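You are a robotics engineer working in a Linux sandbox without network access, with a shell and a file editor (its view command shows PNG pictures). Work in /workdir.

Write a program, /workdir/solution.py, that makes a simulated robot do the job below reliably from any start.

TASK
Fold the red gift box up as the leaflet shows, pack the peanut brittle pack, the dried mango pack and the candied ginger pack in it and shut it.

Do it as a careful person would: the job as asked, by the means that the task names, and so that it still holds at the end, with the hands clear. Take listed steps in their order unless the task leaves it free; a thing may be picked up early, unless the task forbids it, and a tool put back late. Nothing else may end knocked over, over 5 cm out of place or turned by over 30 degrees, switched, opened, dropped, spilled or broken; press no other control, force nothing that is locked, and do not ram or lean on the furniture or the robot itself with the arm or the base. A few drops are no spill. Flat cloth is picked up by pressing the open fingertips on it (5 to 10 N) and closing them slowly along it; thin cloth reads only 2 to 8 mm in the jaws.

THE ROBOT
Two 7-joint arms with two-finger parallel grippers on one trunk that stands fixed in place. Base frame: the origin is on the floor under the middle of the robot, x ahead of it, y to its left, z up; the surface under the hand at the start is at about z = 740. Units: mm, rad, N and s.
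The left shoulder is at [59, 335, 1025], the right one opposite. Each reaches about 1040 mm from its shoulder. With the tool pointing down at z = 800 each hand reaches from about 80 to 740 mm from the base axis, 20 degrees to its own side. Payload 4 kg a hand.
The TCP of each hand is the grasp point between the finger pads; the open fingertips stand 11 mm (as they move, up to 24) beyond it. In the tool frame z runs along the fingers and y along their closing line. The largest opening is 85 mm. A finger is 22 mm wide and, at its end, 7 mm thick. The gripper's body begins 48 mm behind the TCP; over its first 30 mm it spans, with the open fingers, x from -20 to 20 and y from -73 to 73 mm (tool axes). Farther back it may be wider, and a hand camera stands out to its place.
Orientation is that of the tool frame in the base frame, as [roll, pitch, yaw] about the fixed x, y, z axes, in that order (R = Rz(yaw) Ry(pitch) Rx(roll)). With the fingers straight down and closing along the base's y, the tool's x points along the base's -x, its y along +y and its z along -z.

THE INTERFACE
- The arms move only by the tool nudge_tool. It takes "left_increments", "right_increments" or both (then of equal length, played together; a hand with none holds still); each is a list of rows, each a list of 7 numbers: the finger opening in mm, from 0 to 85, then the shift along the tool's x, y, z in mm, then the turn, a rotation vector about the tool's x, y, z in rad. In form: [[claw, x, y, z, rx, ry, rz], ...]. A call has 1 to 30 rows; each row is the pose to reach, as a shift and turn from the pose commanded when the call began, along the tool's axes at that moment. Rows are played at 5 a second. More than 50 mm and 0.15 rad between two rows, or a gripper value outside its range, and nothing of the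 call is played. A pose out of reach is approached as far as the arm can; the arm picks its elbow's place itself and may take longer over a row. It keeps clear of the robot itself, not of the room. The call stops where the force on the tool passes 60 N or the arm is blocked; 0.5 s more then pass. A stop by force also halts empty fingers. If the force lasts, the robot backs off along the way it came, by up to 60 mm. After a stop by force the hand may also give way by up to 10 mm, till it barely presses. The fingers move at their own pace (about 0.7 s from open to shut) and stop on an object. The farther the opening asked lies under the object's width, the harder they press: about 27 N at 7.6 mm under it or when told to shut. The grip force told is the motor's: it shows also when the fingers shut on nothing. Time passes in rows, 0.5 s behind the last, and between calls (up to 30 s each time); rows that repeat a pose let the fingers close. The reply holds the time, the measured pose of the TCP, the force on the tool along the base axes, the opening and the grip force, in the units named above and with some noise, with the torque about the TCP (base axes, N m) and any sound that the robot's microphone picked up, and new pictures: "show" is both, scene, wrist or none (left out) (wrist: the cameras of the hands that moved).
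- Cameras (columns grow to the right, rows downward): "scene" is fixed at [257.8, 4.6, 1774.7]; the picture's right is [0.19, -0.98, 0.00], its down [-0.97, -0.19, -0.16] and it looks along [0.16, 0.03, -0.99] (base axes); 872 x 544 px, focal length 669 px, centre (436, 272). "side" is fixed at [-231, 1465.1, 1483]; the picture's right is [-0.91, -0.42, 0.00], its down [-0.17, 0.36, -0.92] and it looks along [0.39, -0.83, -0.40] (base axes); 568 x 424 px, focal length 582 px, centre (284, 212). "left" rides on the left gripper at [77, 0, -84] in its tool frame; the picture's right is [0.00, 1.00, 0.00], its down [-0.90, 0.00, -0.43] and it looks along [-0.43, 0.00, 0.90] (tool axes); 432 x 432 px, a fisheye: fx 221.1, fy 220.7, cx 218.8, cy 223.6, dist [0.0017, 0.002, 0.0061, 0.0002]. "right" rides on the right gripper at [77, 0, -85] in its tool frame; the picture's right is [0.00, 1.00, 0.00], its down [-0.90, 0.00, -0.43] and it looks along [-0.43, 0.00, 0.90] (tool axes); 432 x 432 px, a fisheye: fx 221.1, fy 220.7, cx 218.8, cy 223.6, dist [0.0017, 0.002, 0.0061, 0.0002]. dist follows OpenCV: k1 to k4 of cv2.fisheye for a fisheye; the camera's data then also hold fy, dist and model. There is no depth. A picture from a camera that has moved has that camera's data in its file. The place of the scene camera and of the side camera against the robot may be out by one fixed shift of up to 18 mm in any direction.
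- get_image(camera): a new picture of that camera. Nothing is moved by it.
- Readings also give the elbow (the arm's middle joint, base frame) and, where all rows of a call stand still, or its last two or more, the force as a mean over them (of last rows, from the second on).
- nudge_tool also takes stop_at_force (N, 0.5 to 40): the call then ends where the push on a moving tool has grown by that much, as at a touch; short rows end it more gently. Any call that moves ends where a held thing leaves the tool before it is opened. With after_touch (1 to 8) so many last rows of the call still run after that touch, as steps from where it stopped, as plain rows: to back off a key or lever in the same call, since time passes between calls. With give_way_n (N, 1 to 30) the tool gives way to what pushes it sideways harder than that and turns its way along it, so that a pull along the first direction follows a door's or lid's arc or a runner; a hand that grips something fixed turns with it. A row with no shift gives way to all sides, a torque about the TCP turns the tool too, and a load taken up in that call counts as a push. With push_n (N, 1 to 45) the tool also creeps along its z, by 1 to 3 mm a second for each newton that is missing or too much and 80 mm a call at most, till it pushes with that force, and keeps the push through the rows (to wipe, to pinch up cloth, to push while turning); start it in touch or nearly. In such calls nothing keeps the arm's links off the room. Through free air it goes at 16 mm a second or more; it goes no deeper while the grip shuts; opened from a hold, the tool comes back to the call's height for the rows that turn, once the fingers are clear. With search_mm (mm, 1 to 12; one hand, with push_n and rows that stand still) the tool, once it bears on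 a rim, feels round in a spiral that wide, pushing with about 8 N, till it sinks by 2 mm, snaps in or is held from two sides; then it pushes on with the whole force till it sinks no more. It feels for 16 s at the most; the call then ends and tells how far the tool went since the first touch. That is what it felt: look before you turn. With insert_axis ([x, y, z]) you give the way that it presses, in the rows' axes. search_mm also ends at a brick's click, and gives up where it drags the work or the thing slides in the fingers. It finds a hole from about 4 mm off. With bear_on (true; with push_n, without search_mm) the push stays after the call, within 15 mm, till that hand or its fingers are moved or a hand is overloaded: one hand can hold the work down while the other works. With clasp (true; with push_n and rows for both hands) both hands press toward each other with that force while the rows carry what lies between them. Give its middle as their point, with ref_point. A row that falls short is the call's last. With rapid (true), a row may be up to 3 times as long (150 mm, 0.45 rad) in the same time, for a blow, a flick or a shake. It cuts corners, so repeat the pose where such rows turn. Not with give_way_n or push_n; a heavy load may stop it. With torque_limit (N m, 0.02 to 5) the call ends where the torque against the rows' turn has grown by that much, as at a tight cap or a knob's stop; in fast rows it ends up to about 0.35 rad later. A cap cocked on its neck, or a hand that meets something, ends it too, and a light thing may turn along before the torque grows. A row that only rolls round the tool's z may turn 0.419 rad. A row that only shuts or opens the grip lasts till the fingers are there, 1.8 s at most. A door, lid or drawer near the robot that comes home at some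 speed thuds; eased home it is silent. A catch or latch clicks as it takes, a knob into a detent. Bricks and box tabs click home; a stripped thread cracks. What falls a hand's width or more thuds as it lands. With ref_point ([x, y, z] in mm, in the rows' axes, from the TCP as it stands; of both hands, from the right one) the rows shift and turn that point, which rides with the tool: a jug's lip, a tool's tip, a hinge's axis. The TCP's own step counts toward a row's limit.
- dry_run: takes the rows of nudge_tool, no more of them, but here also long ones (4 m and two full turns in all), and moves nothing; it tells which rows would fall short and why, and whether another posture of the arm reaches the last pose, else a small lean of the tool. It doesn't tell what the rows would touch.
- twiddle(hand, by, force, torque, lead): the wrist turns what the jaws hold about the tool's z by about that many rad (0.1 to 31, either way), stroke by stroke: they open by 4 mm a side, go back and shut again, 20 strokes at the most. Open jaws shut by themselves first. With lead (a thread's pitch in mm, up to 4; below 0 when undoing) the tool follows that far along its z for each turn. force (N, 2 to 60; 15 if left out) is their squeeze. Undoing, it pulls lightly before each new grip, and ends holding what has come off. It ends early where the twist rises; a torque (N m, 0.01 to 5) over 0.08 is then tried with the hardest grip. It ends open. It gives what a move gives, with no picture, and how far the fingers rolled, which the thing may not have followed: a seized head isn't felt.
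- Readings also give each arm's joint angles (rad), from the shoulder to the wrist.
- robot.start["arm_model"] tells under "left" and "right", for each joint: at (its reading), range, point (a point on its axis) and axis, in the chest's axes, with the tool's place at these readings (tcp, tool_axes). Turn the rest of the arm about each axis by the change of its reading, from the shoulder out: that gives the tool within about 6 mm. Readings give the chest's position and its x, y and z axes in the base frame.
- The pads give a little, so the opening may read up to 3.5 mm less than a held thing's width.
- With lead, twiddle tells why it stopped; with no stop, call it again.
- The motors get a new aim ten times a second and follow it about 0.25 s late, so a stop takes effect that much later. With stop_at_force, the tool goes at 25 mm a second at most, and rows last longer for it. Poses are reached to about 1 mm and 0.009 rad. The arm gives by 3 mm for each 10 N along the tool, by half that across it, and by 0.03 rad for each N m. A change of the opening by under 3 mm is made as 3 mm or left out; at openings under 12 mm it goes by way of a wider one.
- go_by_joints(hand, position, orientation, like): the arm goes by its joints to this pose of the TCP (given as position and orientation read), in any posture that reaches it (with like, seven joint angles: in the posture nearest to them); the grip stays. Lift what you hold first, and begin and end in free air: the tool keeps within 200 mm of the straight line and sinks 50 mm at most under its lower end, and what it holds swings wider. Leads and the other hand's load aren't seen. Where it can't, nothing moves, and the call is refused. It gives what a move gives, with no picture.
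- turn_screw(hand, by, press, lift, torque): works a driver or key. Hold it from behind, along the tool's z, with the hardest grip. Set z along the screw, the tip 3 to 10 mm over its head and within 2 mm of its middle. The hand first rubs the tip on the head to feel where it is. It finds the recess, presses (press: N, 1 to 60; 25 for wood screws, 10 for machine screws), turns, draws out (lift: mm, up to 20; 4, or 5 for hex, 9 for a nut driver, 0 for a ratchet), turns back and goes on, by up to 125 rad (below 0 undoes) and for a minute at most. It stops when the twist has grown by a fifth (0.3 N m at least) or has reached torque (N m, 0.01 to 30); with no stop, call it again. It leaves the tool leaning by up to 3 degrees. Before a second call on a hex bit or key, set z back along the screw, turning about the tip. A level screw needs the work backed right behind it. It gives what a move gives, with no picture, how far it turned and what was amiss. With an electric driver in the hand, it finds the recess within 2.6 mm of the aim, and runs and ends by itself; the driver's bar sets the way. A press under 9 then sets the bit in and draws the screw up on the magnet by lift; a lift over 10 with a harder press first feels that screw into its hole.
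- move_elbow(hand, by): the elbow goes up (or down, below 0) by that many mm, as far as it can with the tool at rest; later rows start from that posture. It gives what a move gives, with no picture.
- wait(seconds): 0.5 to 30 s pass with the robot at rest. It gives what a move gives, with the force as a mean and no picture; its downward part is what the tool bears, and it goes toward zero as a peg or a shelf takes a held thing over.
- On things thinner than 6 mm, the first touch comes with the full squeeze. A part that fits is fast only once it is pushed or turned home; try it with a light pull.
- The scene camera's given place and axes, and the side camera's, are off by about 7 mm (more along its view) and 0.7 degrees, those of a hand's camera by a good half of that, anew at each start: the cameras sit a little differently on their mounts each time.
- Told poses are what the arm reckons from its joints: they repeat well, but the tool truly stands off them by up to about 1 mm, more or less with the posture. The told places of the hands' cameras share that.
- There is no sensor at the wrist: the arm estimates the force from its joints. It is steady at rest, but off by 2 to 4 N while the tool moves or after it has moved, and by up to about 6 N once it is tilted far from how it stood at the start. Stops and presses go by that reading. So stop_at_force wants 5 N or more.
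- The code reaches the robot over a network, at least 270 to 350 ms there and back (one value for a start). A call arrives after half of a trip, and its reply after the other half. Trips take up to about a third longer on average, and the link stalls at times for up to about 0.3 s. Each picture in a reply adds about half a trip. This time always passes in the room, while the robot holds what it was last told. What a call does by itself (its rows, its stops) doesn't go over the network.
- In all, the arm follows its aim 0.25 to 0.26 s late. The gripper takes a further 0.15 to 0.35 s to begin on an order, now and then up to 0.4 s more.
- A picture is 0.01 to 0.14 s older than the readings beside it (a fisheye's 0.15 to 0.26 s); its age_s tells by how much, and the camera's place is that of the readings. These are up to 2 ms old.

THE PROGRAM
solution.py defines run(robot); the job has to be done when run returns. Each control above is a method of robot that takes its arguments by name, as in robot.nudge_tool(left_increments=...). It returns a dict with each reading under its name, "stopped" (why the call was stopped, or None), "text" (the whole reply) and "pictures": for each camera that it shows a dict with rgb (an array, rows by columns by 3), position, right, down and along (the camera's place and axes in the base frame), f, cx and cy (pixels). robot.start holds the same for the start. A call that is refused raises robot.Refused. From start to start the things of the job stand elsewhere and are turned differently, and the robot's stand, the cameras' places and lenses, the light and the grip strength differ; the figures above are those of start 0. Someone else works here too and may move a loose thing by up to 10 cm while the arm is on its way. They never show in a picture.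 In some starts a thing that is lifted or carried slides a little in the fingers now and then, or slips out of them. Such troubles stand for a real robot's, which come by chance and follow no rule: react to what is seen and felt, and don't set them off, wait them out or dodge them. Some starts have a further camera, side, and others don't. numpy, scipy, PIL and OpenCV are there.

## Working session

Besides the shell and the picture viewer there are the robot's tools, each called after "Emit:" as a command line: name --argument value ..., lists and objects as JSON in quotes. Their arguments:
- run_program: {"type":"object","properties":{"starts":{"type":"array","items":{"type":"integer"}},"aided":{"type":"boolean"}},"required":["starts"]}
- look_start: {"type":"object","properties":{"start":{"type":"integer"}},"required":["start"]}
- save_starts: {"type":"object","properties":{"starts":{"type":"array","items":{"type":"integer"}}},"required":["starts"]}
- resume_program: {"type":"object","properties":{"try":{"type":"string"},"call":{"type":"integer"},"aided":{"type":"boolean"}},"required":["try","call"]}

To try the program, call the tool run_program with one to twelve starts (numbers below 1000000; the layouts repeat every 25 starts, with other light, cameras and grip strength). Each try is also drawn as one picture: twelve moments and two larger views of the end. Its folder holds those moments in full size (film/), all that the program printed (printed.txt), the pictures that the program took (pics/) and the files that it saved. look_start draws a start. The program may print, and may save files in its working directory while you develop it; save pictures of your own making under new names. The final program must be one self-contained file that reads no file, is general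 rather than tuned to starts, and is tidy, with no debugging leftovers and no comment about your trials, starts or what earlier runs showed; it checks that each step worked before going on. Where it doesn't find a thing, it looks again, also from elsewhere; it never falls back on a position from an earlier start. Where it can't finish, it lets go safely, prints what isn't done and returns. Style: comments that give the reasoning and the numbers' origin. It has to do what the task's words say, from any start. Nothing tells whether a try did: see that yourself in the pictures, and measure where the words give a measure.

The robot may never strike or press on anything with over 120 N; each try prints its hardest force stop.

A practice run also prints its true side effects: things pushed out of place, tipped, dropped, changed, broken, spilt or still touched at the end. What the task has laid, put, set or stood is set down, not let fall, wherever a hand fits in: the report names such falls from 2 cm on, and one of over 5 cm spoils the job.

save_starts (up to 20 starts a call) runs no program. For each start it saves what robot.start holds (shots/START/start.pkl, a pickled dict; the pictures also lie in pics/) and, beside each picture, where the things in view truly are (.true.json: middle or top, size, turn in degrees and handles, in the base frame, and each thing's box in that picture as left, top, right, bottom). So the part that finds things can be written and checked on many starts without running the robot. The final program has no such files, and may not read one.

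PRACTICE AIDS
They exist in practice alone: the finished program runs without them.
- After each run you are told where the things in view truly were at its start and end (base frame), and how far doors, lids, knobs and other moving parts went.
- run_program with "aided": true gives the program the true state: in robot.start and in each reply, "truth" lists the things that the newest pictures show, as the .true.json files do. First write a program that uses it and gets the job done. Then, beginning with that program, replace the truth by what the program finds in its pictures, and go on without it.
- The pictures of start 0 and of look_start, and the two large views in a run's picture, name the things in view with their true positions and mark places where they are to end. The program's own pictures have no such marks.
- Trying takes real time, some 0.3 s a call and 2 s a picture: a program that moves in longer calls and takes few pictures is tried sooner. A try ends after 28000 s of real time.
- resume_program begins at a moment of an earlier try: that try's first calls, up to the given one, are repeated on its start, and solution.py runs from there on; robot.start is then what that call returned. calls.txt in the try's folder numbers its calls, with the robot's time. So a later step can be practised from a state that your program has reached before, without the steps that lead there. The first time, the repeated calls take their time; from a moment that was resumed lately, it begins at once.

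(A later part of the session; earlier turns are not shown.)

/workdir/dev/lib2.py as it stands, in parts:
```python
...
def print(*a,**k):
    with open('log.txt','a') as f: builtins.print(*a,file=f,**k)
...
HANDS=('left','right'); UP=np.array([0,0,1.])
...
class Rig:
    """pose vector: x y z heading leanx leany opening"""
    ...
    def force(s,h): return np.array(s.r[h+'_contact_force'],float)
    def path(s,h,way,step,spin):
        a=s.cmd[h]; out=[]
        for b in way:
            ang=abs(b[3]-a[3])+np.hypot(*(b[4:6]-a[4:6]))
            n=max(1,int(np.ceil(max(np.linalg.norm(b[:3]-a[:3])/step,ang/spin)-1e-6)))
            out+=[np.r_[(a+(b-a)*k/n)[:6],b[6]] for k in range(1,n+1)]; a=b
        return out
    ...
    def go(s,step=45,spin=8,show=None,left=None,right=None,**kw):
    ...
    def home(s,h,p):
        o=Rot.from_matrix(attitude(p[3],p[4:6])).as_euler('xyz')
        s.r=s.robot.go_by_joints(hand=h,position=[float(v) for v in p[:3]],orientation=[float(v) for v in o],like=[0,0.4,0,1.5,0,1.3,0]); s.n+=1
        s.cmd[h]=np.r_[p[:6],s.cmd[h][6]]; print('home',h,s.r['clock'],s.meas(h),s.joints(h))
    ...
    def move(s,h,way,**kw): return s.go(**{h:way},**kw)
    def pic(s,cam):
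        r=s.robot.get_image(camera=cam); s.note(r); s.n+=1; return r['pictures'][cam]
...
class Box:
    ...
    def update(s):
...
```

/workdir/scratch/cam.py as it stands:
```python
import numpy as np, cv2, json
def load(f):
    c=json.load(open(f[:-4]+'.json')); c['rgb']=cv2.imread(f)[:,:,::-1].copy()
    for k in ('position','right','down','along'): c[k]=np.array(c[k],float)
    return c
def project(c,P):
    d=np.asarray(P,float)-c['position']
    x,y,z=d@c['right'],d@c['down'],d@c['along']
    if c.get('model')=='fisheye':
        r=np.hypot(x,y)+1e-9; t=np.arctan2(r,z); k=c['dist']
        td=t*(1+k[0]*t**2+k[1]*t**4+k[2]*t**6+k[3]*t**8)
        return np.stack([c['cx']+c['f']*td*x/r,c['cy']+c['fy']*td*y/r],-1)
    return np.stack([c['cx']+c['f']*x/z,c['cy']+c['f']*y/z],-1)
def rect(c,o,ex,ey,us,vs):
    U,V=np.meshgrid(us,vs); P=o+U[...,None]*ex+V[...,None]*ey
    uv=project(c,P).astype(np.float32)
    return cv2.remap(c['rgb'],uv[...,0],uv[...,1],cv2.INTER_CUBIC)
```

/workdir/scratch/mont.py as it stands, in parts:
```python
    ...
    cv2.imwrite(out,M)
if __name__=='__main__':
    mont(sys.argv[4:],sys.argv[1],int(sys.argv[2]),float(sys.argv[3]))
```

```bash
cd /workdir; cat > scratch/top.py <<'E'
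import sys; sys.path.insert(0,'scratch')
from cam import *
def top(f,x0=130,x1=830,y0=-560,y1=680,mm=3.0):
    c=load(f); im=rect(c,np.array([0,0,740.]),np.array([0,-1.,0]),np.array([-1.,0,0]),np.arange(-y1,-y0,mm),np.arange(-x1,-x0,mm))[:,:,::-1].copy()
    for x in range(200,x1,100): cv2.line(im,(0,int((x1-x)/mm)),(8,int((x1-x)/mm)),(0,255,255),1); cv2.putText(im,str(x//100),(9,int((x1-x)/mm)+4),0,0.35,(0,255,255),1)
    for y in range(-500,y1,100): cv2.line(im,(int((y1-y)/mm),im.shape[0]-8),(int((y1-y)/mm),im.shape[0]),(0,255,255) if y else (0,0,255),1)
    return im
if __name__=='__main__':
    S=[int(a) for a in sys.argv[1:]]
    ims=[]
    for s in S:
        im=top(f'shots/{s}/pics/000_scene.png'); cv2.putText(im,str(s),(30,20),0,0.7,(0,255,255),2); ims.append(im)
    while len(ims)%4: ims.append(ims[0]*0)
    cv2.imwrite('scratch/m.png',np.vstack([np.hstack(ims[i:i+4]) for i in range(0,len(ims),4)]))
E
python3 scratch/top.py $(seq 0 24)
```

```text
(no output)
```

View /workdir/scratch/m.png

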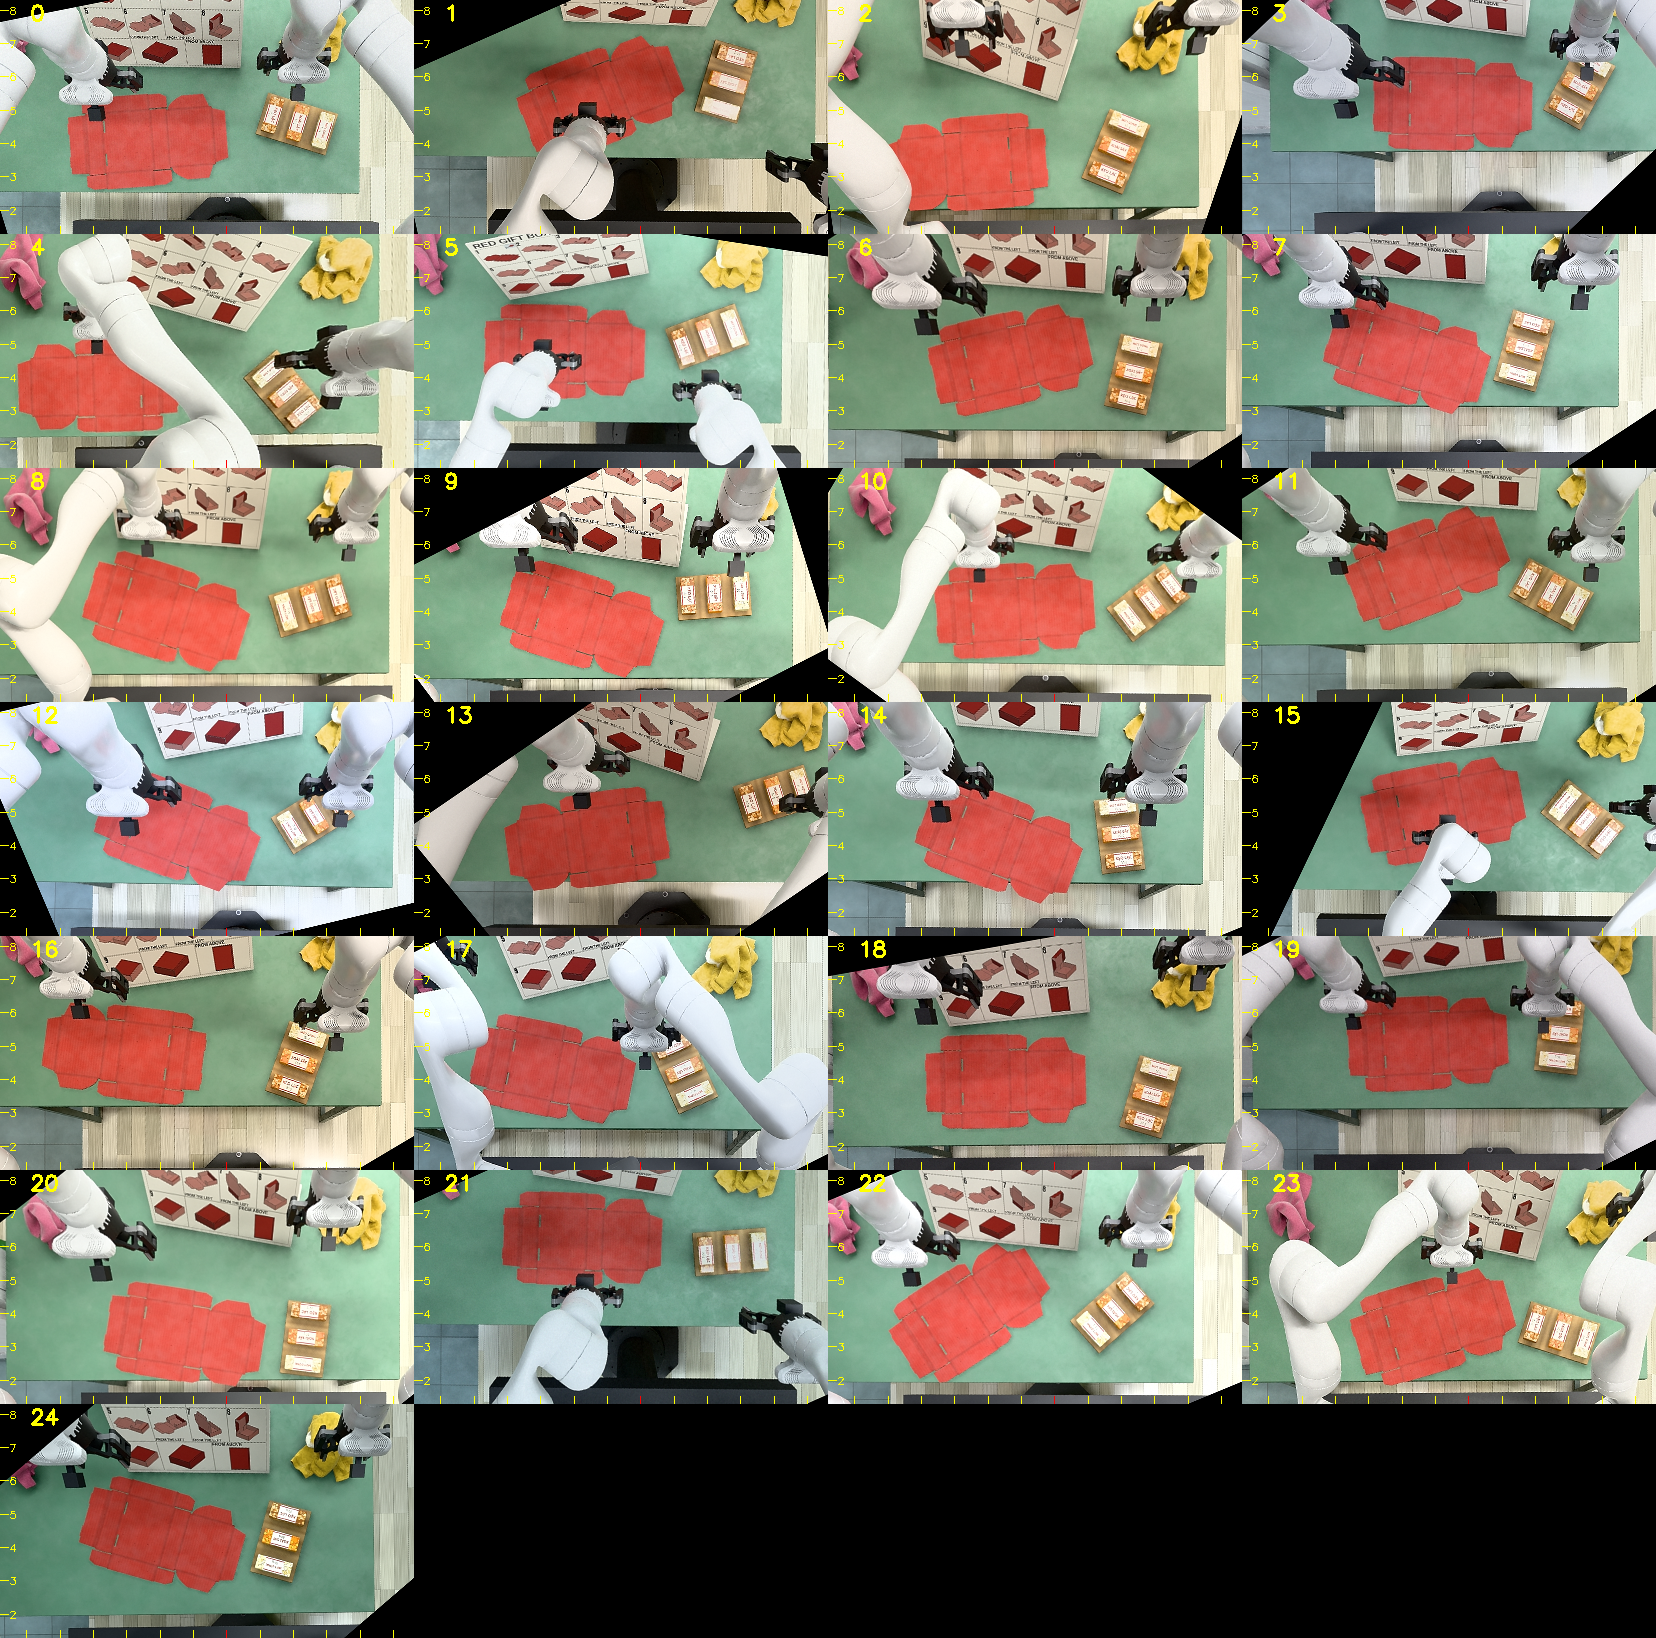

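```bash
cd /workdir; python3 - <<'E'
import pickle,json,glob,numpy as np
np.set_printoptions(precision=1,suppress=True,linewidth=200)
for s in range(30):
    r=pickle.load(open(f'shots/{s}/start.pkl','rb'))
    T={}
    for f in glob.glob(f'shots/{s}/pics/*.true.json'):
        for t in json.load(open(f))['things']: T[t['name']]=t
    print(s,T['red gift box']['foot_top_z'],T['red gift box']['size'],[np.round(r[h+'_position']).astype(int).tolist() for h in('left','right')],np.array(r['left_joint angles']),np.array(r['right_joint angles']),T.get('gift box leaflet',{}).get('foot_top_z'),T.get('dried mango pack',{}).get('size'))
print(r.keys()); print({k:v for k,v in r['pictures']['left'].items() if k!='rgb'})
E
```

```text
0 [740.0, 743.0] [183.0, 148.0, 3.0] [[484, 246, 1022], [525, -140, 1018]] [-0.2  0.4 -0.5  1.5  0.2  1.3  2.8] [ 0.   0.6 -0.6  1.3  0.3  1.4  2.5] [740.0, 1005.0] [105.0, 42.0, 20.0]
1 [740.0, 743.0] [183.0, 148.0, 3.0] [[526, 136, 996], [472, -271, 1064]] [ 0.   0.6 -0.6  1.3  0.3  1.3  2.5] [-0.7  0.6 -1.4  1.5  0.6  1.5  2.4] None [105.0, 42.0, 20.0]
2 [740.0, 743.0] [183.0, 148.0, 3.0] [[487, 240, 1013], [506, -198, 987]] [-0.2  0.4 -0.6  1.5  0.2  1.3  2.7] [-0.2  0.6 -0.9  1.5  0.4  1.3  2.5] [740.0, 1005.0] [105.0, 42.0, 20.0]
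3 [740.0, 743.0] [183.0, 148.0, 3.0] [[448, 104, 1077], [546, -317, 973]] [ 0.3  0.4 -0.4  1.3  0.1  1.5  2.5] [-0.6  0.7 -1.1  1.4  0.7  1.4  2.6] None [105.0, 42.0, 20.0]
4 [740.0, 743.0] [183.0, 148.0, 3.0] [[491, 390, 984], [374, -39, 1057]] [ 0.4  0.4  0.8  1.6 -0.3  1.2 -2.7] [ 0.7  0.3 -0.1  1.5  0.   1.4  2.4] [740.0, 1005.0] [105.0, 42.0, 20.0]
5 [740.0, 743.0] [183.0, 148.0, 3.0] [[497, 220, 1022], [440, -133, 1052]] [-0.1  0.4 -0.6  1.5  0.2  1.3  2.7] [-0.   0.4 -0.7  1.5  0.2  1.4  2.4] [740.0, 1005.0] [105.0, 42.0, 20.0]
6 [740.0, 743.0] [183.0, 148.0, 3.0] [[436, 146, 1079], [494, -227, 1008]] [-0.   0.3 -0.7  1.4  0.2  1.5  2.5] [-0.4  0.6 -1.1  1.5  0.5  1.4  2.4] None [105.0, 42.0, 20.0]
7 [740.0, 743.0] [183.0, 148.0, 3.0] [[497, 220, 974], [496, -222, 1060]] [-0.3  0.5 -0.8  1.6  0.4  1.2  2.6] [-0.4  0.6 -1.1  1.4  0.5  1.5  2.5] None [105.0, 42.0, 20.0]
8 [740.0, 743.0] [183.0, 148.0, 3.0] [[502, 209, 1004], [494, -227, 993]] [-0.2  0.5 -0.7  1.5  0.3  1.3  2.6] [-0.4  0.6 -1.1  1.5  0.5  1.3  2.4] [740.0, 1005.0] [105.0, 42.0, 20.0]
9 [740.0, 743.0] [183.0, 148.0, 3.0] [[430, 162, 1065], [415, -199, 1076]] [ 0.1  0.3 -0.5  1.5  0.1  1.4  2.6] [-0.4  0.3 -1.1  1.6  0.3  1.4  2.5] [740.0, 1005.0] [105.0, 42.0, 20.0]
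10 [740.0, 743.0] [183.0, 148.0, 3.0] [[503, 206, 1033], [485, -244, 1036]] [-0.2  0.5 -0.7  1.4  0.3  1.4  2.6] [-0.6  0.6 -1.3  1.5  0.6  1.5  2.4] [740.0, 1005.0] [105.0, 42.0, 20.0]
11 [740.0, 743.0] [183.0, 148.0, 3.0] [[498, 217, 973], [470, -274, 1011]] [-0.1  0.5 -0.6  1.6  0.3  1.2  2.6] [-0.7  0.7 -1.4  1.6  0.7  1.5  2.3] None [105.0, 42.0, 20.0]
12 [740.0, 743.0] [183.0, 148.0, 3.0] [[440, 131, 1069], [483, -249, 994]] [ 0.1  0.3 -0.5  1.4  0.2  1.4  2.5] [-0.4  0.5 -0.9  1.6  0.4  1.3  2.6] None [105.0, 42.0, 20.0]
13 [740.0, 743.0] [183.0, 148.0, 3.0] [[543, 22, 1074], [468, -418, 1069]] [ 0.4  0.7 -0.3  0.8  0.2  1.7  2.5] [ 0.5  0.3  1.   1.5 -0.3  1.4 -2.6] [740.0, 1005.0] [105.0, 42.0, 20.0]
14 [740.0, 743.0] [183.0, 148.0, 3.0] [[429, 165, 1057], [422, -182, 1072]] [ 0.   0.3 -0.5  1.5  0.1  1.4  2.6] [-0.3  0.3 -1.   1.5  0.3  1.4  2.5] None [105.0, 42.0, 20.0]
15 [740.0, 743.0] [183.0, 148.0, 3.0] [[446, 114, 1035], [515, -358, 977]] [ 0.1  0.4 -0.6  1.5  0.2  1.3  2.4] [ 0.7  0.7  1.3  1.6 -0.7  1.4 -2.5] None [105.0, 42.0, 20.0]
16 [740.0, 743.0] [183.0, 148.0, 3.0] [[562, 277, 976], [494, -226, 989]] [-0.4  0.7 -1.   1.4  0.6  1.4  2.6] [-0.4  0.6 -1.   1.6  0.5  1.3  2.5] None [105.0, 42.0, 20.0]
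17 [740.0, 743.0] [183.0, 148.0, 3.0] [[558, 416, 1033], [374, -42, 1077]] [ 0.3  0.6  0.9  1.3 -0.4  1.5 -2.6] [ 0.6  0.3 -0.1  1.4  0.   1.4  2.4] None [105.0, 42.0, 20.0]
18 [740.0, 743.0] [183.0, 148.0, 3.0] [[438, 140, 1079], [531, -334, 1011]] [ 0.1  0.3 -0.5  1.4  0.2  1.4  2.5] [-0.6  0.7 -1.2  1.4  0.6  1.4  2.6] [740.0, 1005.0] [105.0, 42.0, 20.0]
19 [740.0, 743.0] [183.0, 148.0, 3.0] [[507, 195, 1008], [500, -214, 1005]] [-0.1  0.5 -0.7  1.4  0.3  1.3  2.6] [-0.3  0.6 -1.   1.5  0.5  1.3  2.5] None [105.0, 42.0, 20.0]
20 [740.0, 743.0] [183.0, 148.0, 3.0] [[426, 173, 1066], [496, -222, 1022]] [-0.1  0.3 -0.7  1.5  0.2  1.4  2.6] [-0.3  0.5 -0.9  1.5  0.4  1.4  2.5] None [105.0, 42.0, 20.0]
21 [740.0, 743.0] [183.0, 148.0, 3.0] [[526, 136, 1007], [481, -252, 1017]] [ 0.   0.6 -0.6  1.3  0.3  1.4  2.5] [-0.4  0.5 -0.9  1.6  0.4  1.3  2.6] None [105.0, 42.0, 20.0]
22 [740.0, 743.0] [183.0, 148.0, 3.0] [[469, 274, 1028], [520, -160, 984]] [-0.6  0.5 -1.2  1.6  0.5  1.4  2.5] [-0.1  0.6 -0.8  1.4  0.4  1.3  2.5] [740.0, 1005.0] [105.0, 42.0, 20.0]
23 [740.0, 743.0] [183.0, 148.0, 3.0] [[460, 32, 980], [514, -383, 1060]] [ 0.4  0.5 -0.3  1.4  0.2  1.2  2.4] [ 0.5  0.5  1.1  1.4 -0.4  1.5 -2.6] [740.0, 1005.0] [105.0, 42.0, 20.0]
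24 [740.0, 743.0] [183.0, 148.0, 3.0] [[507, 196, 1054], [544, -312, 994]] [-0.1  0.5 -0.7  1.3  0.3  1.4  2.6] [-0.6  0.7 -1.1  1.4  0.6  1.4  2.6] [740.0, 1005.0] [105.0, 42.0, 20.0]
25 [740.0, 743.0] [183.0, 148.0, 3.0] [[496, 221, 1030], [528, -127, 1011]] [-0.4  0.6 -1.2  1.4  0.6  1.5  2.4] [ 0.   0.6 -0.7  1.3  0.4  1.4  2.5] [740.0, 1005.0] [105.0, 42.0, 20.0]
26 [740.0, 743.0] [183.0, 148.0, 3.0] [[520, 156, 1019], [482, -251, 1004]] [ 0.1  0.5 -0.5  1.3  0.2  1.4  2.6] [-0.4  0.5 -0.9  1.6  0.4  1.3  2.6] None [105.0, 42.0, 20.0]
27 [740.0, 743.0] [183.0, 148.0, 3.0] [[470, 273, 1072], [504, -202, 1034]] [-0.5  0.4 -1.   1.5  0.3  1.5  2.7] [-0.2  0.5 -0.9  1.4  0.4  1.4  2.5] [740.0, 1005.0] [105.0, 42.0, 20.0]
28 [740.0, 743.0] [183.0, 148.0, 3.0] [[532, 111, 1012], [479, -382, 1060]] [ 0.1  0.6 -0.6  1.2  0.3  1.4  2.5] [ 0.7  0.5  1.3  1.5 -0.5  1.5 -2.5] None [105.0, 42.0, 20.0]
29 [740.0, 743.0] [183.0, 148.0, 3.0] [[464, 284, 1066], [449, -98, 1060]] [ 2.4 -0.8  1.4  1.6  0.8  1.7  2.2] [ 0.3  0.4 -0.4  1.4  0.2  1.4  2.5] [740.0, 1005.0] [105.0, 42.0, 20.0]
dict_keys(['stopped', 'text', 'clock', 'left_position', 'left_orientation', 'left_contact_force', 'left_wrist_torque', 'left_opening', 'left_grasp_force', 'left_joint angles', 'left_elbow', 'right_position', 'right_orientation', 'right_contact_force', 'right_wrist_torque', 'right_opening', 'right_grasp_force', 'right_joint angles', 'right_elbow', 'chest position', 'chest axes', 'pictures', 'arm_model'])
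{'position': array([ 386.4,  282.7, 1149.7]), 'right': array([0., 1., 0.]), 'down': array([ 0.9, -0. ,  0.4]), 'along': array([ 0.4,  0. , -0.9]), 'f': 221.1, 'cx': 218.8, 'cy': 223.6, 'fy': 220.7, 'dist': array([0., 0., 0., 0.]), 'model': 'fisheye', 'age_s': 0.22}
```

```bash
cd /workdir; cat > dev/e8.py <<'E'
def run(robot):
    g=Rig(robot); B=Box(g); data=[]
    def snap(tag,cams):
        for c in cams:
            p=g.pic(c); data.append(dict(tag=tag,cam=c,pic=p,truth=list(g.fresh.values())))
    g.home('left',np.array([440,300,1060,0,0,0,85.])); g.home('right',np.array([440,-180,1060,0,0,0,85.]))
    snap('home',['left','right','scene']); B.update()
    m=1 if abs(B.yaw)<90 else -1
    c=B.o+B.R@[0,-60,0]
    P=lambda dy,z,hd:np.array([c[0]-20,c[1]+dy,z,hd,0,0,85.])
    for z,hd in ((930,90),(860,0),(900,-90)):
        g.go(left=[P(190,z,hd)],right=[P(-190,z,hd)],spin=8); snap('cal',HANDS)
    g.move('left',[np.array([440,380,1000,0,0,0,85.])])
    bd=g.truth['sweets board']; hd=(bd['yaw']+90)%180-90
    g.move('right',[np.array([*bd['centre'][:2],950,0,0,0,85.])]); snap('board',['right'])
    for n in ('peanut brittle pack','dried mango pack','candied ginger pack'):
        for k in range(3):
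            t=g.truth[n]; hd=(t['yaw']+90)%180-90; c0=np.array(t['centre'])
            Q=lambda z,w,d=(0,0):np.array([c0[0]+d[0],c0[1]+d[1],z+21,hd,0,0,w])
            g.move('right',[Q(830,58)]); snap(n,['right']); t=g.truth[n]; print(n,t['centre'],t['yaw'],t['tilt'])
            if np.hypot(*(np.array(t['centre'])-c0)[:2])<3: break
        g.move('right',[Q(775,58),Q(755,58),Q(755,58)],step=25); F0=g.force('right')
        g.move('right',[Q(755,39)]*5); print(' grip',g.r['right_opening'],g.r['right_grasp_force'])
        g.move('right',[Q(790,39)]*4,step=20); print(' up',g.r['right_opening'],g.r['right_grasp_force'],g.force('right')-F0); snap('held',['right'])
        g.move('right',[Q(800,39),Q(800,39,(0,330)),Q(800,39)],step=40); snap('held',['right']); t=g.truth[n]; print(' back',g.r['right_opening'],g.r['right_grasp_force'],t['centre'],t['yaw'],t['tilt'])
        g.move('right',[Q(755,39)]*2+[Q(755,58)]*3+[Q(830,58)],step=20); snap('put',['right']); t=g.truth[n]; print(' put',t['centre'],t['yaw'],t['tilt'])
    pickle.dump(data,open('data.pkl','wb'))
E
cat dev/lib2.py dev/e8.py > solution.py
```

```text
(no output)
```

Emit:
run_program --starts '[0,1,2,4,5,9,12,13,20,21]' --aided true

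```text
start 0: the program crashed; ended at 87 s after 45 calls; force stops 0; side effects: none; picture: runs/031_start0/film.png
truly, at the start (base frame, mm): red gift box middle [404.0, 297.0, 741.0], turned -175.0 degrees; peanut brittle pack middle [481.0, -138.0, 758.0], turned 163.0 degrees; red gift box inside top [404.0, 295.0, 743.0], turned -175.0 degrees; dried mango pack middle [459.0, -213.0, 758.0], turned 163.0 degrees; candied ginger pack middle [436.0, -288.0, 758.0], turned 163.0 degrees; red gift box left back ear middle [527.0, 209.0, 741.0], turned to 0.0 degrees (shut 90.0, open 0.0); red gift box left side middle [519.0, 306.0, 741.0], turned to 0.0 degrees (shut 90.0, open 0.0); sweets board middle [459.0, -213.0, 744.0], turned 163.0 degrees; red gift box back wall middle [412.0, 199.0, 741.0], turned to -0.0 degrees (shut 90.0, open 0.0); red gift box left lid wing middle [524.0, 112.0, 741.0], turned to 0.0 degrees (shut 90.0, open 0.0); gift box leaflet middle [726.0, 165.0, 873.0], turned -91.0 degrees; red gift box lid middle [419.0, 106.0, 741.0], turned to -0.0 degrees (shut 90.0, open 0.0); red gift box left front ear middle [511.0, 406.0, 741.0], turned to -0.0 degrees (shut 90.0, open 0.0); red gift box front wall middle [396.0, 395.0, 741.0], turned to -0.0 degrees (shut 90.0, open 0.0); red gift box lid flap middle [426.0, 18.0, 741.0], turned to 0.0 degrees (shut 90.0, open 0.0); red gift box right back ear middle [297.0, 191.0, 741.0], turned to 0.0 degrees (shut 90.0, open 0.0)
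truly, at the end (base frame, mm): red gift box middle [404.0, 297.0, 741.0], turned -175.0 degrees; peanut brittle pack middle [481.0, -139.0, 758.0], turned 163.0 degrees; red gift box inside top [404.0, 295.0, 743.0], turned -175.0 degrees; dried mango pack middle [458.0, -213.0, 758.0], turned 163.0 degrees; candied ginger pack middle [440.0, -217.0, 778.0], turned 166.0 degrees; sweets board middle [459.0, -213.0, 744.0], turned 163.0 degrees; red gift box lid flap middle [426.0, 18.0, 741.0], turned to 0.0 degrees (shut 90.0, open 0.0); red gift box lid middle [419.0, 106.0, 741.0], turned to -0.0 degrees (shut 90.0, open 0.0); red gift box front wall middle [396.0, 395.0, 741.0], turned to -0.0 degrees (shut 90.0, open 0.0); red gift box wall top middle [394.0, 422.0, 741.0], turned to -0.0 degrees (shut 90.0, open 0.0); red gift box left front ear middle [511.0, 406.0, 741.0], turned to -0.0 degrees (shut 90.0, open 0.0); red gift box inner wall middle [392.0, 449.0, 741.0], turned to 0.0 degrees (shut 90.0, open 0.0); red gift box right lid wing middle [314.0, 95.0, 741.0], turned to 0.0 degrees (shut 90.0, open 0.0); red gift box left lid wing middle [524.0, 112.0, 741.0], turned to 0.0 degrees (shut 90.0, open 0.0); red gift box left side middle [519.0, 306.0, 741.0], turned to 0.0 degrees (shut 90.0, open 0.0); red gift box right front ear middle [281.0, 388.0, 741.0], turned to -0.0 degrees (shut 90.0, open 0.0)
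truly, parts that move: red gift box left back ear turns from 90 (shut) to 0 (open) degrees: 0 at the start, 0 to 0 on the way, 0 at the end; red gift box left side turns from 90 (shut) to 0 (open) degrees: 0 at the start, 0 to 0 on the way, 0 at the end; red gift box back wall turns from 90 (shut) to 0 (open) degrees: -0 at the start, -0 to -0 on the way, -0 at the end; red gift box left lid wing turns from 90 (shut) to 0 (open) degrees: 0 at the start, 0 to 0 on the way, 0 at the end; red gift box lid turns from 90 (shut) to 0 (open) degrees: -0 at the start, -0 to -0 on the way, -0 at the end; red gift box left front ear turns from 90 (shut) to 0 (open) degrees: -0 at the start, -0 to -0 on the way, -0 at the end; red gift box front wall turns from 90 (shut) to 0 (open) degrees: -0 at the start, -0 to -0 on the way, -0 at the end; red gift box lid flap turns from 90 (shut) to 0 (open) degrees: 0 at the start, 0 to 0 on the way, 0 at the end
Traceback (most recent call last):
  File "solution.py", line 146, in run
    g.move('right',[Q(800,39),Q(800,39,(0,330)),Q(800,39)],step=40); snap('held',['right']); t=g.truth[n]; print(' back',g.r['right_opening'],g.r['right_grasp_force'],t['centre'],t['yaw'],t['tilt'])
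    ~~~~~~^^^^^^^^^^^^^^^^^^^^^^^^^^^^^^^^^^^^^^^^^^^^^^^^^^^^^^^^^
  File "solution.py", line 75, in move
    def move(s,h,way,**kw): return s.go(**{h:way},**kw)
                                   ~~~~^^^^^^^^^^^^^^^^
  File "solution.py", line 54, in go
    s.r=s.robot.nudge_tool(**args,**kw); s.n+=1; s.note(s.r)
        ~~~~~~~~~~~~~~~~~~^^^^^^^^^^^^^
Refused: row 1 steps farther than a row can; nothing moved

start 1: the program ran to its end; ended at 97 s after 47 calls; force stops 0; side effects: none; picture: runs/031_start1/film.png
truly, at the start (base frame, mm): red gift box middle [509.0, 187.0, 741.0], turned -159.0 degrees; peanut brittle pack middle [654.0, -261.0, 758.0], turned 74.0 degrees; red gift box inside top [509.0, 185.0, 743.0], turned -159.0 degrees; dried mango pack middle [579.0, -239.0, 758.0], turned 74.0 degrees; candied ginger pack middle [504.0, -218.0, 758.0], turned 74.0 degrees; red gift box back wall middle [544.0, 95.0, 741.0], turned to -0.0 degrees (shut 90.0, open 0.0); red gift box right back ear middle [437.0, 54.0, 741.0], turned to 0.0 degrees (shut 90.0, open 0.0); red gift box right side middle [401.0, 145.0, 741.0], turned to 0.0 degrees (shut 90.0, open 0.0); red gift box left back ear middle [652.0, 137.0, 741.0], turned to 0.0 degrees (shut 90.0, open 0.0); red gift box left side middle [617.0, 229.0, 741.0], turned to 0.0 degrees (shut 90.0, open 0.0); red gift box lid middle [578.0, 8.0, 741.0], turned to -0.0 degrees (shut 90.0, open 0.0); red gift box front wall middle [473.0, 278.0, 741.0], turned to -0.0 degrees (shut 90.0, open 0.0); red gift box right lid wing middle [481.0, -32.0, 741.0], turned to 0.0 degrees (shut 90.0, open 0.0); red gift box left lid wing middle [677.0, 44.0, 741.0], turned to 0.0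 degrees (shut 90.0, open 0.0); red gift box wall top middle [463.0, 304.0, 741.0], turned to -0.0 degrees (shut 90.0, open 0.0); red gift box right front ear middle [365.0, 238.0, 741.0], turned to -0.0 degrees (shut 90.0, open 0.0)
truly, at the end (base frame, mm): red gift box middle [509.0, 187.0, 741.0], turned -159.0 degrees; peanut brittle pack middle [654.0, -260.0, 758.0], turned 74.0 degrees; red gift box inside top [509.0, 185.0, 743.0], turned -159.0 degrees; dried mango pack middle [579.0, -239.0, 758.0], turned 74.0 degrees; candied ginger pack middle [503.0, -216.0, 758.0], turned 74.0 degrees; sweets board middle [579.0, -239.0, 744.0], turned 74.0 degrees; red gift box lid flap middle [610.0, -74.0, 741.0], turned to 0.0 degrees (shut 90.0, open 0.0); red gift box right lid wing middle [481.0, -32.0, 741.0], turned to 0.0 degrees (shut 90.0, open 0.0); red gift box lid middle [578.0, 8.0, 741.0], turned to -0.0 degrees (shut 90.0, open 0.0); red gift box inner wall middle [454.0, 329.0, 741.0], turned to 0.0 degrees (shut 90.0, open 0.0); red gift box wall top middle [463.0, 304.0, 741.0], turned to -0.0 degrees (shut 90.0, open 0.0); red gift box front wall middle [473.0, 278.0, 741.0], turned to -0.0 degrees (shut 90.0, open 0.0); red gift box left front ear middle [580.0, 322.0, 741.0], turned to -0.0 degrees (shut 90.0, open 0.0); red gift box right back ear middle [437.0, 54.0, 741.0], turned to 0.0 degrees (shut 90.0, open 0.0); red gift box right front ear middle [365.0, 238.0, 741.0], turned to -0.0 degrees (shut 90.0, open 0.0); red gift box left lid wing middle [677.0, 44.0, 741.0], turned to 0.0 degrees (shut 90.0, open 0.0)
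truly, parts that move: red gift box back wall turns from 90 (shut) to 0 (open) degrees: -0 at the start, -0 to -0 on the way, -0 at the end; red gift box right back ear turns from 90 (shut) to 0 (open) degrees: 0 at the start, 0 to 0 on the way, 0 at the end; red gift box right side turns from 90 (shut) to 0 (open) degrees: 0 at the start, 0 to 0 on the way, 0 at the end; red gift box left back ear turns from 90 (shut) to 0 (open) degrees: 0 at the start, 0 to 0 on the way, 0 at the end; red gift box left side turns from 90 (shut) to 0 (open) degrees: 0 at the start, 0 to 0 on the way, 0 at the end; red gift box lid turns from 90 (shut) to 0 (open) degrees: -0 at the start, -0 to -0 on the way, -0 at the end; red gift box front wall turns from 90 (shut) to 0 (open) degrees: -0 at the start, -0 to -0 on the way, -0 at the end; red gift box right lid wing turns from 90 (shut) to 0 (open) degrees: 0 at the start, 0 to 0 on the way, 0 at the end

start 2: the program ran to its end; ended at 98 s after 47 calls; force stops 0; side effects: none; picture: runs/031_start2/film.png
truly, at the start (base frame, mm): red gift box middle [337.0, 224.0, 741.0], turned 4.0 degrees; peanut brittle pack middle [291.0, -127.0, 758.0], turned -113.0 degrees; red gift box inside top [337.0, 226.0, 743.0], turned 4.0 degrees; dried mango pack middle [363.0, -157.0, 758.0], turned -113.0 degrees; candied ginger pack middle [435.0, -187.0, 758.0], turned -113.0 degrees; gift box leaflet middle [674.0, 181.0, 873.0], turned -109.0 degrees; red gift box right side middle [453.0, 232.0, 741.0], turned to 0.0 degrees (shut 90.0, open 0.0); sweets board middle [363.0, -157.0, 744.0], turned -113.0 degrees; red gift box right back ear middle [446.0, 329.0, 741.0], turned to 0.0 degrees (shut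 90.0, open 0.0); yellow t-shirt middle [691.0, -267.0, 772.0], its own corners (two of the hem, then the upper outer ends) [[589.0, -294.0, 742.0], [678.0, -309.0, 741.0], [764.0, -339.0, 743.0], [653.0, -174.0, 741.0]], the middle of its top edge [787.0, -233.0, 749.0], 23% lying open; red gift box right front ear middle [459.0, 132.0, 741.0], turned to -0.0 degrees (shut 90.0, open 0.0); red gift box back wall middle [331.0, 322.0, 741.0], turned to -0.0 degrees (shut 90.0, open 0.0); red gift box front wall middle [344.0, 126.0, 741.0], turned to -0.0 degrees (shut 90.0, open 0.0); red gift box right lid wing middle [429.0, 425.0, 741.0], turned to 0.0 degrees (shut 90.0, open 0.0); red gift box wall top middle [346.0, 98.0, 741.0], turned to -0.0 degrees (shut 90.0, open 0.0); red gift box inner wall middle [347.0, 72.0, 741.0], turned to 0.0 degrees (shut 90.0, open 0.0)
truly, at the end (base frame, mm): red gift box middle [337.0, 224.0, 741.0], turned 4.0 degrees; peanut brittle pack middle [291.0, -127.0, 758.0], turned -113.0 degrees; red gift box inside top [337.0, 226.0, 743.0], turned 4.0 degrees; dried mango pack middle [363.0, -157.0, 758.0], turned -113.0 degrees; candied ginger pack middle [435.0, -188.0, 758.0], turned -113.0 degrees; sweets board middle [363.0, -157.0, 744.0], turned -113.0 degrees; red gift box right lid wing middle [429.0, 425.0, 741.0], turned to 0.0 degrees (shut 90.0, open 0.0); red gift box right back ear middle [446.0, 329.0, 741.0], turned to 0.0 degrees (shut 90.0, open 0.0); yellow t-shirt middle [691.0, -267.0, 772.0], its own corners (two of the hem, then the upper outer ends) [[589.0, -294.0, 742.0], [678.0, -309.0, 741.0], [764.0, -339.0, 743.0], [653.0, -174.0, 741.0]], the middle of its top edge [787.0, -233.0, 749.0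], 23% lying open; red gift box lid middle [325.0, 415.0, 741.0], turned to -0.0 degrees (shut 90.0, open 0.0); red gift box back wall middle [331.0, 322.0, 741.0], turned to -0.0 degrees (shut 90.0, open 0.0); red gift box inner wall middle [347.0, 72.0, 741.0], turned to 0.0 degrees (shut 90.0, open 0.0); red gift box right side middle [453.0, 232.0, 741.0], turned to 0.0 degrees (shut 90.0, open 0.0); red gift box lid flap middle [319.0, 503.0, 741.0], turned to 0.0 degrees (shut 90.0, open 0.0); red gift box wall top middle [346.0, 98.0, 741.0], turned to -0.0 degrees (shut 90.0, open 0.0); red gift box right front ear middle [459.0, 132.0, 741.0], turned to -0.0 degrees (shut 90.0, open 0.0)
truly, parts that move: red gift box right side turns from 90 (shut) to 0 (open) degrees: 0 at the start, 0 to 0 on the way, 0 at the end; red gift box right back ear turns from 90 (shut) to 0 (open) degrees: 0 at the start, 0 to 0 on the way, 0 at the end; red gift box right front ear turns from 90 (shut) to 0 (open) degrees: -0 at the start, -0 to -0 on the way, -0 at the end; red gift box back wall turns from 90 (shut) to 0 (open) degrees: -0 at the start, -0 to -0 on the way, -0 at the end; red gift box front wall turns from 90 (shut) to 0 (open) degrees: -0 at the start, -0 to -0 on the way, -0 at the end; red gift box right lid wing turns from 90 (shut) to 0 (open) degrees: 0 at the start, 0 to 0 on the way, 0 at the end; red gift box wall top turns from 90 (shut) to 0 (open) degrees: -0 at the start, -0 to -0 on the way, -0 at the end; red gift box inner wall turns from 90 (shut) to 0 (open) degrees: 0 at the start, 0 to 0 on the way, 0 at the end

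start 4: the program ran to its end; ended at 90 s after 47 calls; force stops 0; side effects: none; picture: runs/031_start4/film.png
truly, at the start (base frame, mm): red gift box middle [354.0, 330.0, 741.0], turned 1.0 degrees; peanut brittle pack middle [269.0, -214.0, 758.0], turned -50.0 degrees; red gift box inside top [354.0, 332.0, 743.0], turned 1.0 degrees; dried mango pack middle [329.0, -164.0, 758.0], turned -50.0 degrees; candied ginger pack middle [388.0, -113.0, 758.0], turned -50.0 degrees; red gift box right back ear middle [468.0, 430.0, 741.0], turned to 0.0 degrees (shut 90.0, open 0.0); red gift box right side middle [470.0, 332.0, 741.0], turned to 0.0 degrees (shut 90.0, open 0.0); red gift box right lid wing middle [456.0, 526.0, 741.0], turned to 0.0 degrees (shut 90.0, open 0.0); red gift box back wall middle [352.0, 428.0, 741.0], turned to -0.0 degrees (shut 90.0, open 0.0); red gift box right front ear middle [471.0, 232.0, 741.0], turned to -0.0 degrees (shut 90.0, open 0.0); red gift box lid middle [351.0, 521.0, 741.0], turned to -0.0 degrees (shut 90.0, open 0.0); red gift box front wall middle [355.0, 232.0, 741.0], turned to -0.0 degrees (shut 90.0, open 0.0); red gift box wall top middle [356.0, 204.0, 741.0], turned to -0.0 degrees (shut 90.0, open 0.0); sweets board middle [329.0, -164.0, 744.0], turned -50.0 degrees; red gift box inner wall middle [356.0, 177.0, 741.0], turned to 0.0 degrees (shut 90.0, open 0.0); gift box leaflet middle [661.0, 122.0, 873.0], turned -107.0 degrees
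truly, at the end (base frame, mm): red gift box middle [354.0, 330.0, 741.0], turned 1.0 degrees; peanut brittle pack middle [268.0, -214.0, 758.0], turned -50.0 degrees; red gift box inside top [354.0, 332.0, 743.0], turned 1.0 degrees; dried mango pack middle [328.0, -164.0, 758.0], turned -50.0 degrees; candied ginger pack middle [388.0, -113.0, 758.0], turned -50.0 degrees; sweets board middle [329.0, -164.0, 744.0], turned -50.0 degrees; red gift box right side middle [470.0, 332.0, 741.0], turned to 0.0 degrees (shut 90.0, open 0.0); red gift box right back ear middle [468.0, 430.0, 741.0], turned to 0.0 degrees (shut 90.0, open 0.0); red gift box back wall middle [352.0, 428.0, 741.0], turned to -0.0 degrees (shut 90.0, open 0.0); red gift box right lid wing middle [456.0, 526.0, 741.0], turned to 0.0 degrees (shut 90.0, open 0.0); red gift box right front ear middle [471.0, 232.0, 741.0], turned to -0.0 degrees (shut 90.0, open 0.0); red gift box lid middle [351.0, 521.0, 741.0], turned to -0.0 degrees (shut 90.0, open 0.0); red gift box front wall middle [355.0, 232.0, 741.0], turned to -0.0 degrees (shut 90.0, open 0.0); red gift box inner wall middle [356.0, 177.0, 741.0], turned to 0.0 degrees (shut 90.0, open 0.0); red gift box wall top middle [356.0, 204.0, 741.0], turned to -0.0 degrees (shut 90.0, open 0.0); red gift box left side middle [238.0, 328.0, 741.0], turned to 0.0 degrees (shut 90.0, open 0.0)
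truly, parts that move: red gift box right back ear turns from 90 (shut) to 0 (open) degrees: 0 at the start, 0 to 0 on the way, 0 at the end; red gift box right side turns from 90 (shut) to 0 (open) degrees: 0 at the start, 0 to 0 on the way, 0 at the end; red gift box right lid wing turns from 90 (shut) to 0 (open) degrees: 0 at the start, 0 to 0 on the way, 0 at the end; red gift box back wall turns from 90 (shut) to 0 (open) degrees: -0 at the start, -0 to -0 on the way, -0 at the end; red gift box right front ear turns from 90 (shut) to 0 (open) degrees: -0 at the start, -0 to -0 on the way, -0 at the end; red gift box lid turns from 90 (shut) to 0 (open) degrees: -0 at the start, -0 to -0 on the way, -0 at the end; red gift box front wall turns from 90 (shut) to 0 (open) degrees: -0 at the start, -0 to -0 on the way, -0 at the end; red gift box wall top turns from 90 (shut) to 0 (open) degrees: -0 at the start, -0 to -0 on the way, -0 at the end

start 5: the program ran to its end; ended at 107 s after 47 calls; force stops 0; side effects: none; picture: runs/031_start5/film.png
truly, at the start (base frame, mm): red gift box middle [461.0, 304.0, 741.0], turned 179.0 degrees; peanut brittle pack middle [481.0, -107.0, 758.0], turned -159.0 degrees; red gift box inside top [461.0, 303.0, 743.0], turned 179.0 degrees; dried mango pack middle [508.0, -180.0, 758.0], turned -159.0 degrees; candied ginger pack middle [536.0, -253.0, 758.0], turned -159.0 degrees; red gift box back wall middle [459.0, 206.0, 741.0], turned to -0.0 degrees (shut 90.0, open 0.0); red gift box left back ear middle [575.0, 205.0, 741.0], turned to 0.0 degrees (shut 90.0, open 0.0); red gift box lid middle [458.0, 113.0, 741.0], turned to -0.0 degrees (shut 90.0, open 0.0); red gift box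 left side middle [576.0, 303.0, 741.0], turned to 0.0 degrees (shut 90.0, open 0.0); red gift box left lid wing middle [563.0, 109.0, 741.0], turned to 0.0 degrees (shut 90.0, open 0.0); gift box leaflet middle [749.0, 218.0, 873.0], turned -79.0 degrees; red gift box right back ear middle [344.0, 208.0, 741.0], turned to 0.0 degrees (shut 90.0, open 0.0); sweets board middle [508.0, -180.0, 744.0], turned -159.0 degrees; red gift box right side middle [345.0, 306.0, 741.0], turned to 0.0 degrees (shut 90.0, open 0.0); red gift box right lid wing middle [352.0, 112.0, 741.0], turned to 0.0 degrees (shut 90.0, open 0.0); red gift box front wall middle [462.0, 403.0, 741.0], turned to -0.0 degrees (shut 90.0, open 0.0)
truly, at the end (base frame, mm): red gift box middle [461.0, 304.0, 741.0], turned 179.0 degrees; peanut brittle pack middle [480.0, -106.0, 758.0], turned -159.0 degrees; red gift box inside top [461.0, 303.0, 743.0], turned 179.0 degrees; dried mango pack middle [508.0, -179.0, 758.0], turned -159.0 degrees; candied ginger pack middle [535.0, -253.0, 758.0], turned -159.0 degrees; sweets board middle [508.0, -180.0, 744.0], turned -159.0 degrees; yellow t-shirt middle [741.0, -267.0, 772.0], its own corners (two of the hem, then the upper outer ends) [[639.0, -294.0, 742.0], [728.0, -308.0, 741.0], [814.0, -339.0, 743.0], [703.0, -173.0, 741.0]], the middle of its top edge [837.0, -233.0, 749.0], 23% lying open; red gift box front wall middle [462.0, 403.0, 741.0], turned to -0.0 degrees (shut 90.0, open 0.0); red gift box wall top middle [463.0, 430.0, 741.0], turned to -0.0 degrees (shut 90.0, open 0.0); red gift box inner wall middle [463.0, 457.0, 741.0], turned to 0.0 degrees (shut 90.0, open 0.0); red gift box right front ear middle [347.0, 406.0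, 741.0], turned to -0.0 degrees (shut 90.0, open 0.0); red gift box right side middle [345.0, 306.0, 741.0], turned to 0.0 degrees (shut 90.0, open 0.0); red gift box left front ear middle [578.0, 403.0, 741.0], turned to -0.0 degrees (shut 90.0, open 0.0); red gift box left side middle [576.0, 303.0, 741.0], turned to 0.0 degrees (shut 90.0, open 0.0); red gift box lid flap middle [456.0, 25.0, 741.0], turned to 0.0 degrees (shut 90.0, open 0.0); red gift box back wall middle [459.0, 206.0, 741.0], turned to -0.0 degrees (shut 90.0, open 0.0)
truly, parts that move: red gift box back wall turns from 90 (shut) to 0 (open) degrees: -0 at the start, -0 to -0 on the way, -0 at the end; red gift box left back ear turns from 90 (shut) to 0 (open) degrees: 0 at the start, 0 to 0 on the way, 0 at the end; red gift box lid turns from 90 (shut) to 0 (open) degrees: -0 at the start, -0 to -0 on the way, -0 at the end; red gift box left side turns from 90 (shut) to 0 (open) degrees: 0 at the start, 0 to 0 on the way, 0 at the end; red gift box left lid wing turns from 90 (shut) to 0 (open) degrees: 0 at the start, 0 to 0 on the way, 0 at the end; red gift box right back ear turns from 90 (shut) to 0 (open) degrees: 0 at the start, 0 to 0 on the way, 0 at the end; red gift box right side turns from 90 (shut) to 0 (open) degrees: 0 at the start, 0 to 0 on the way, 0 at the end; red gift box right lid wing turns from 90 (shut) to 0 (open) degrees: 0 at the start, 0 to 0 on the way, 0 at the end

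start 9: the program ran to its end; ended at 92 s after 47 calls; force stops 0; side effects: none; picture: runs/031_start9/film.png
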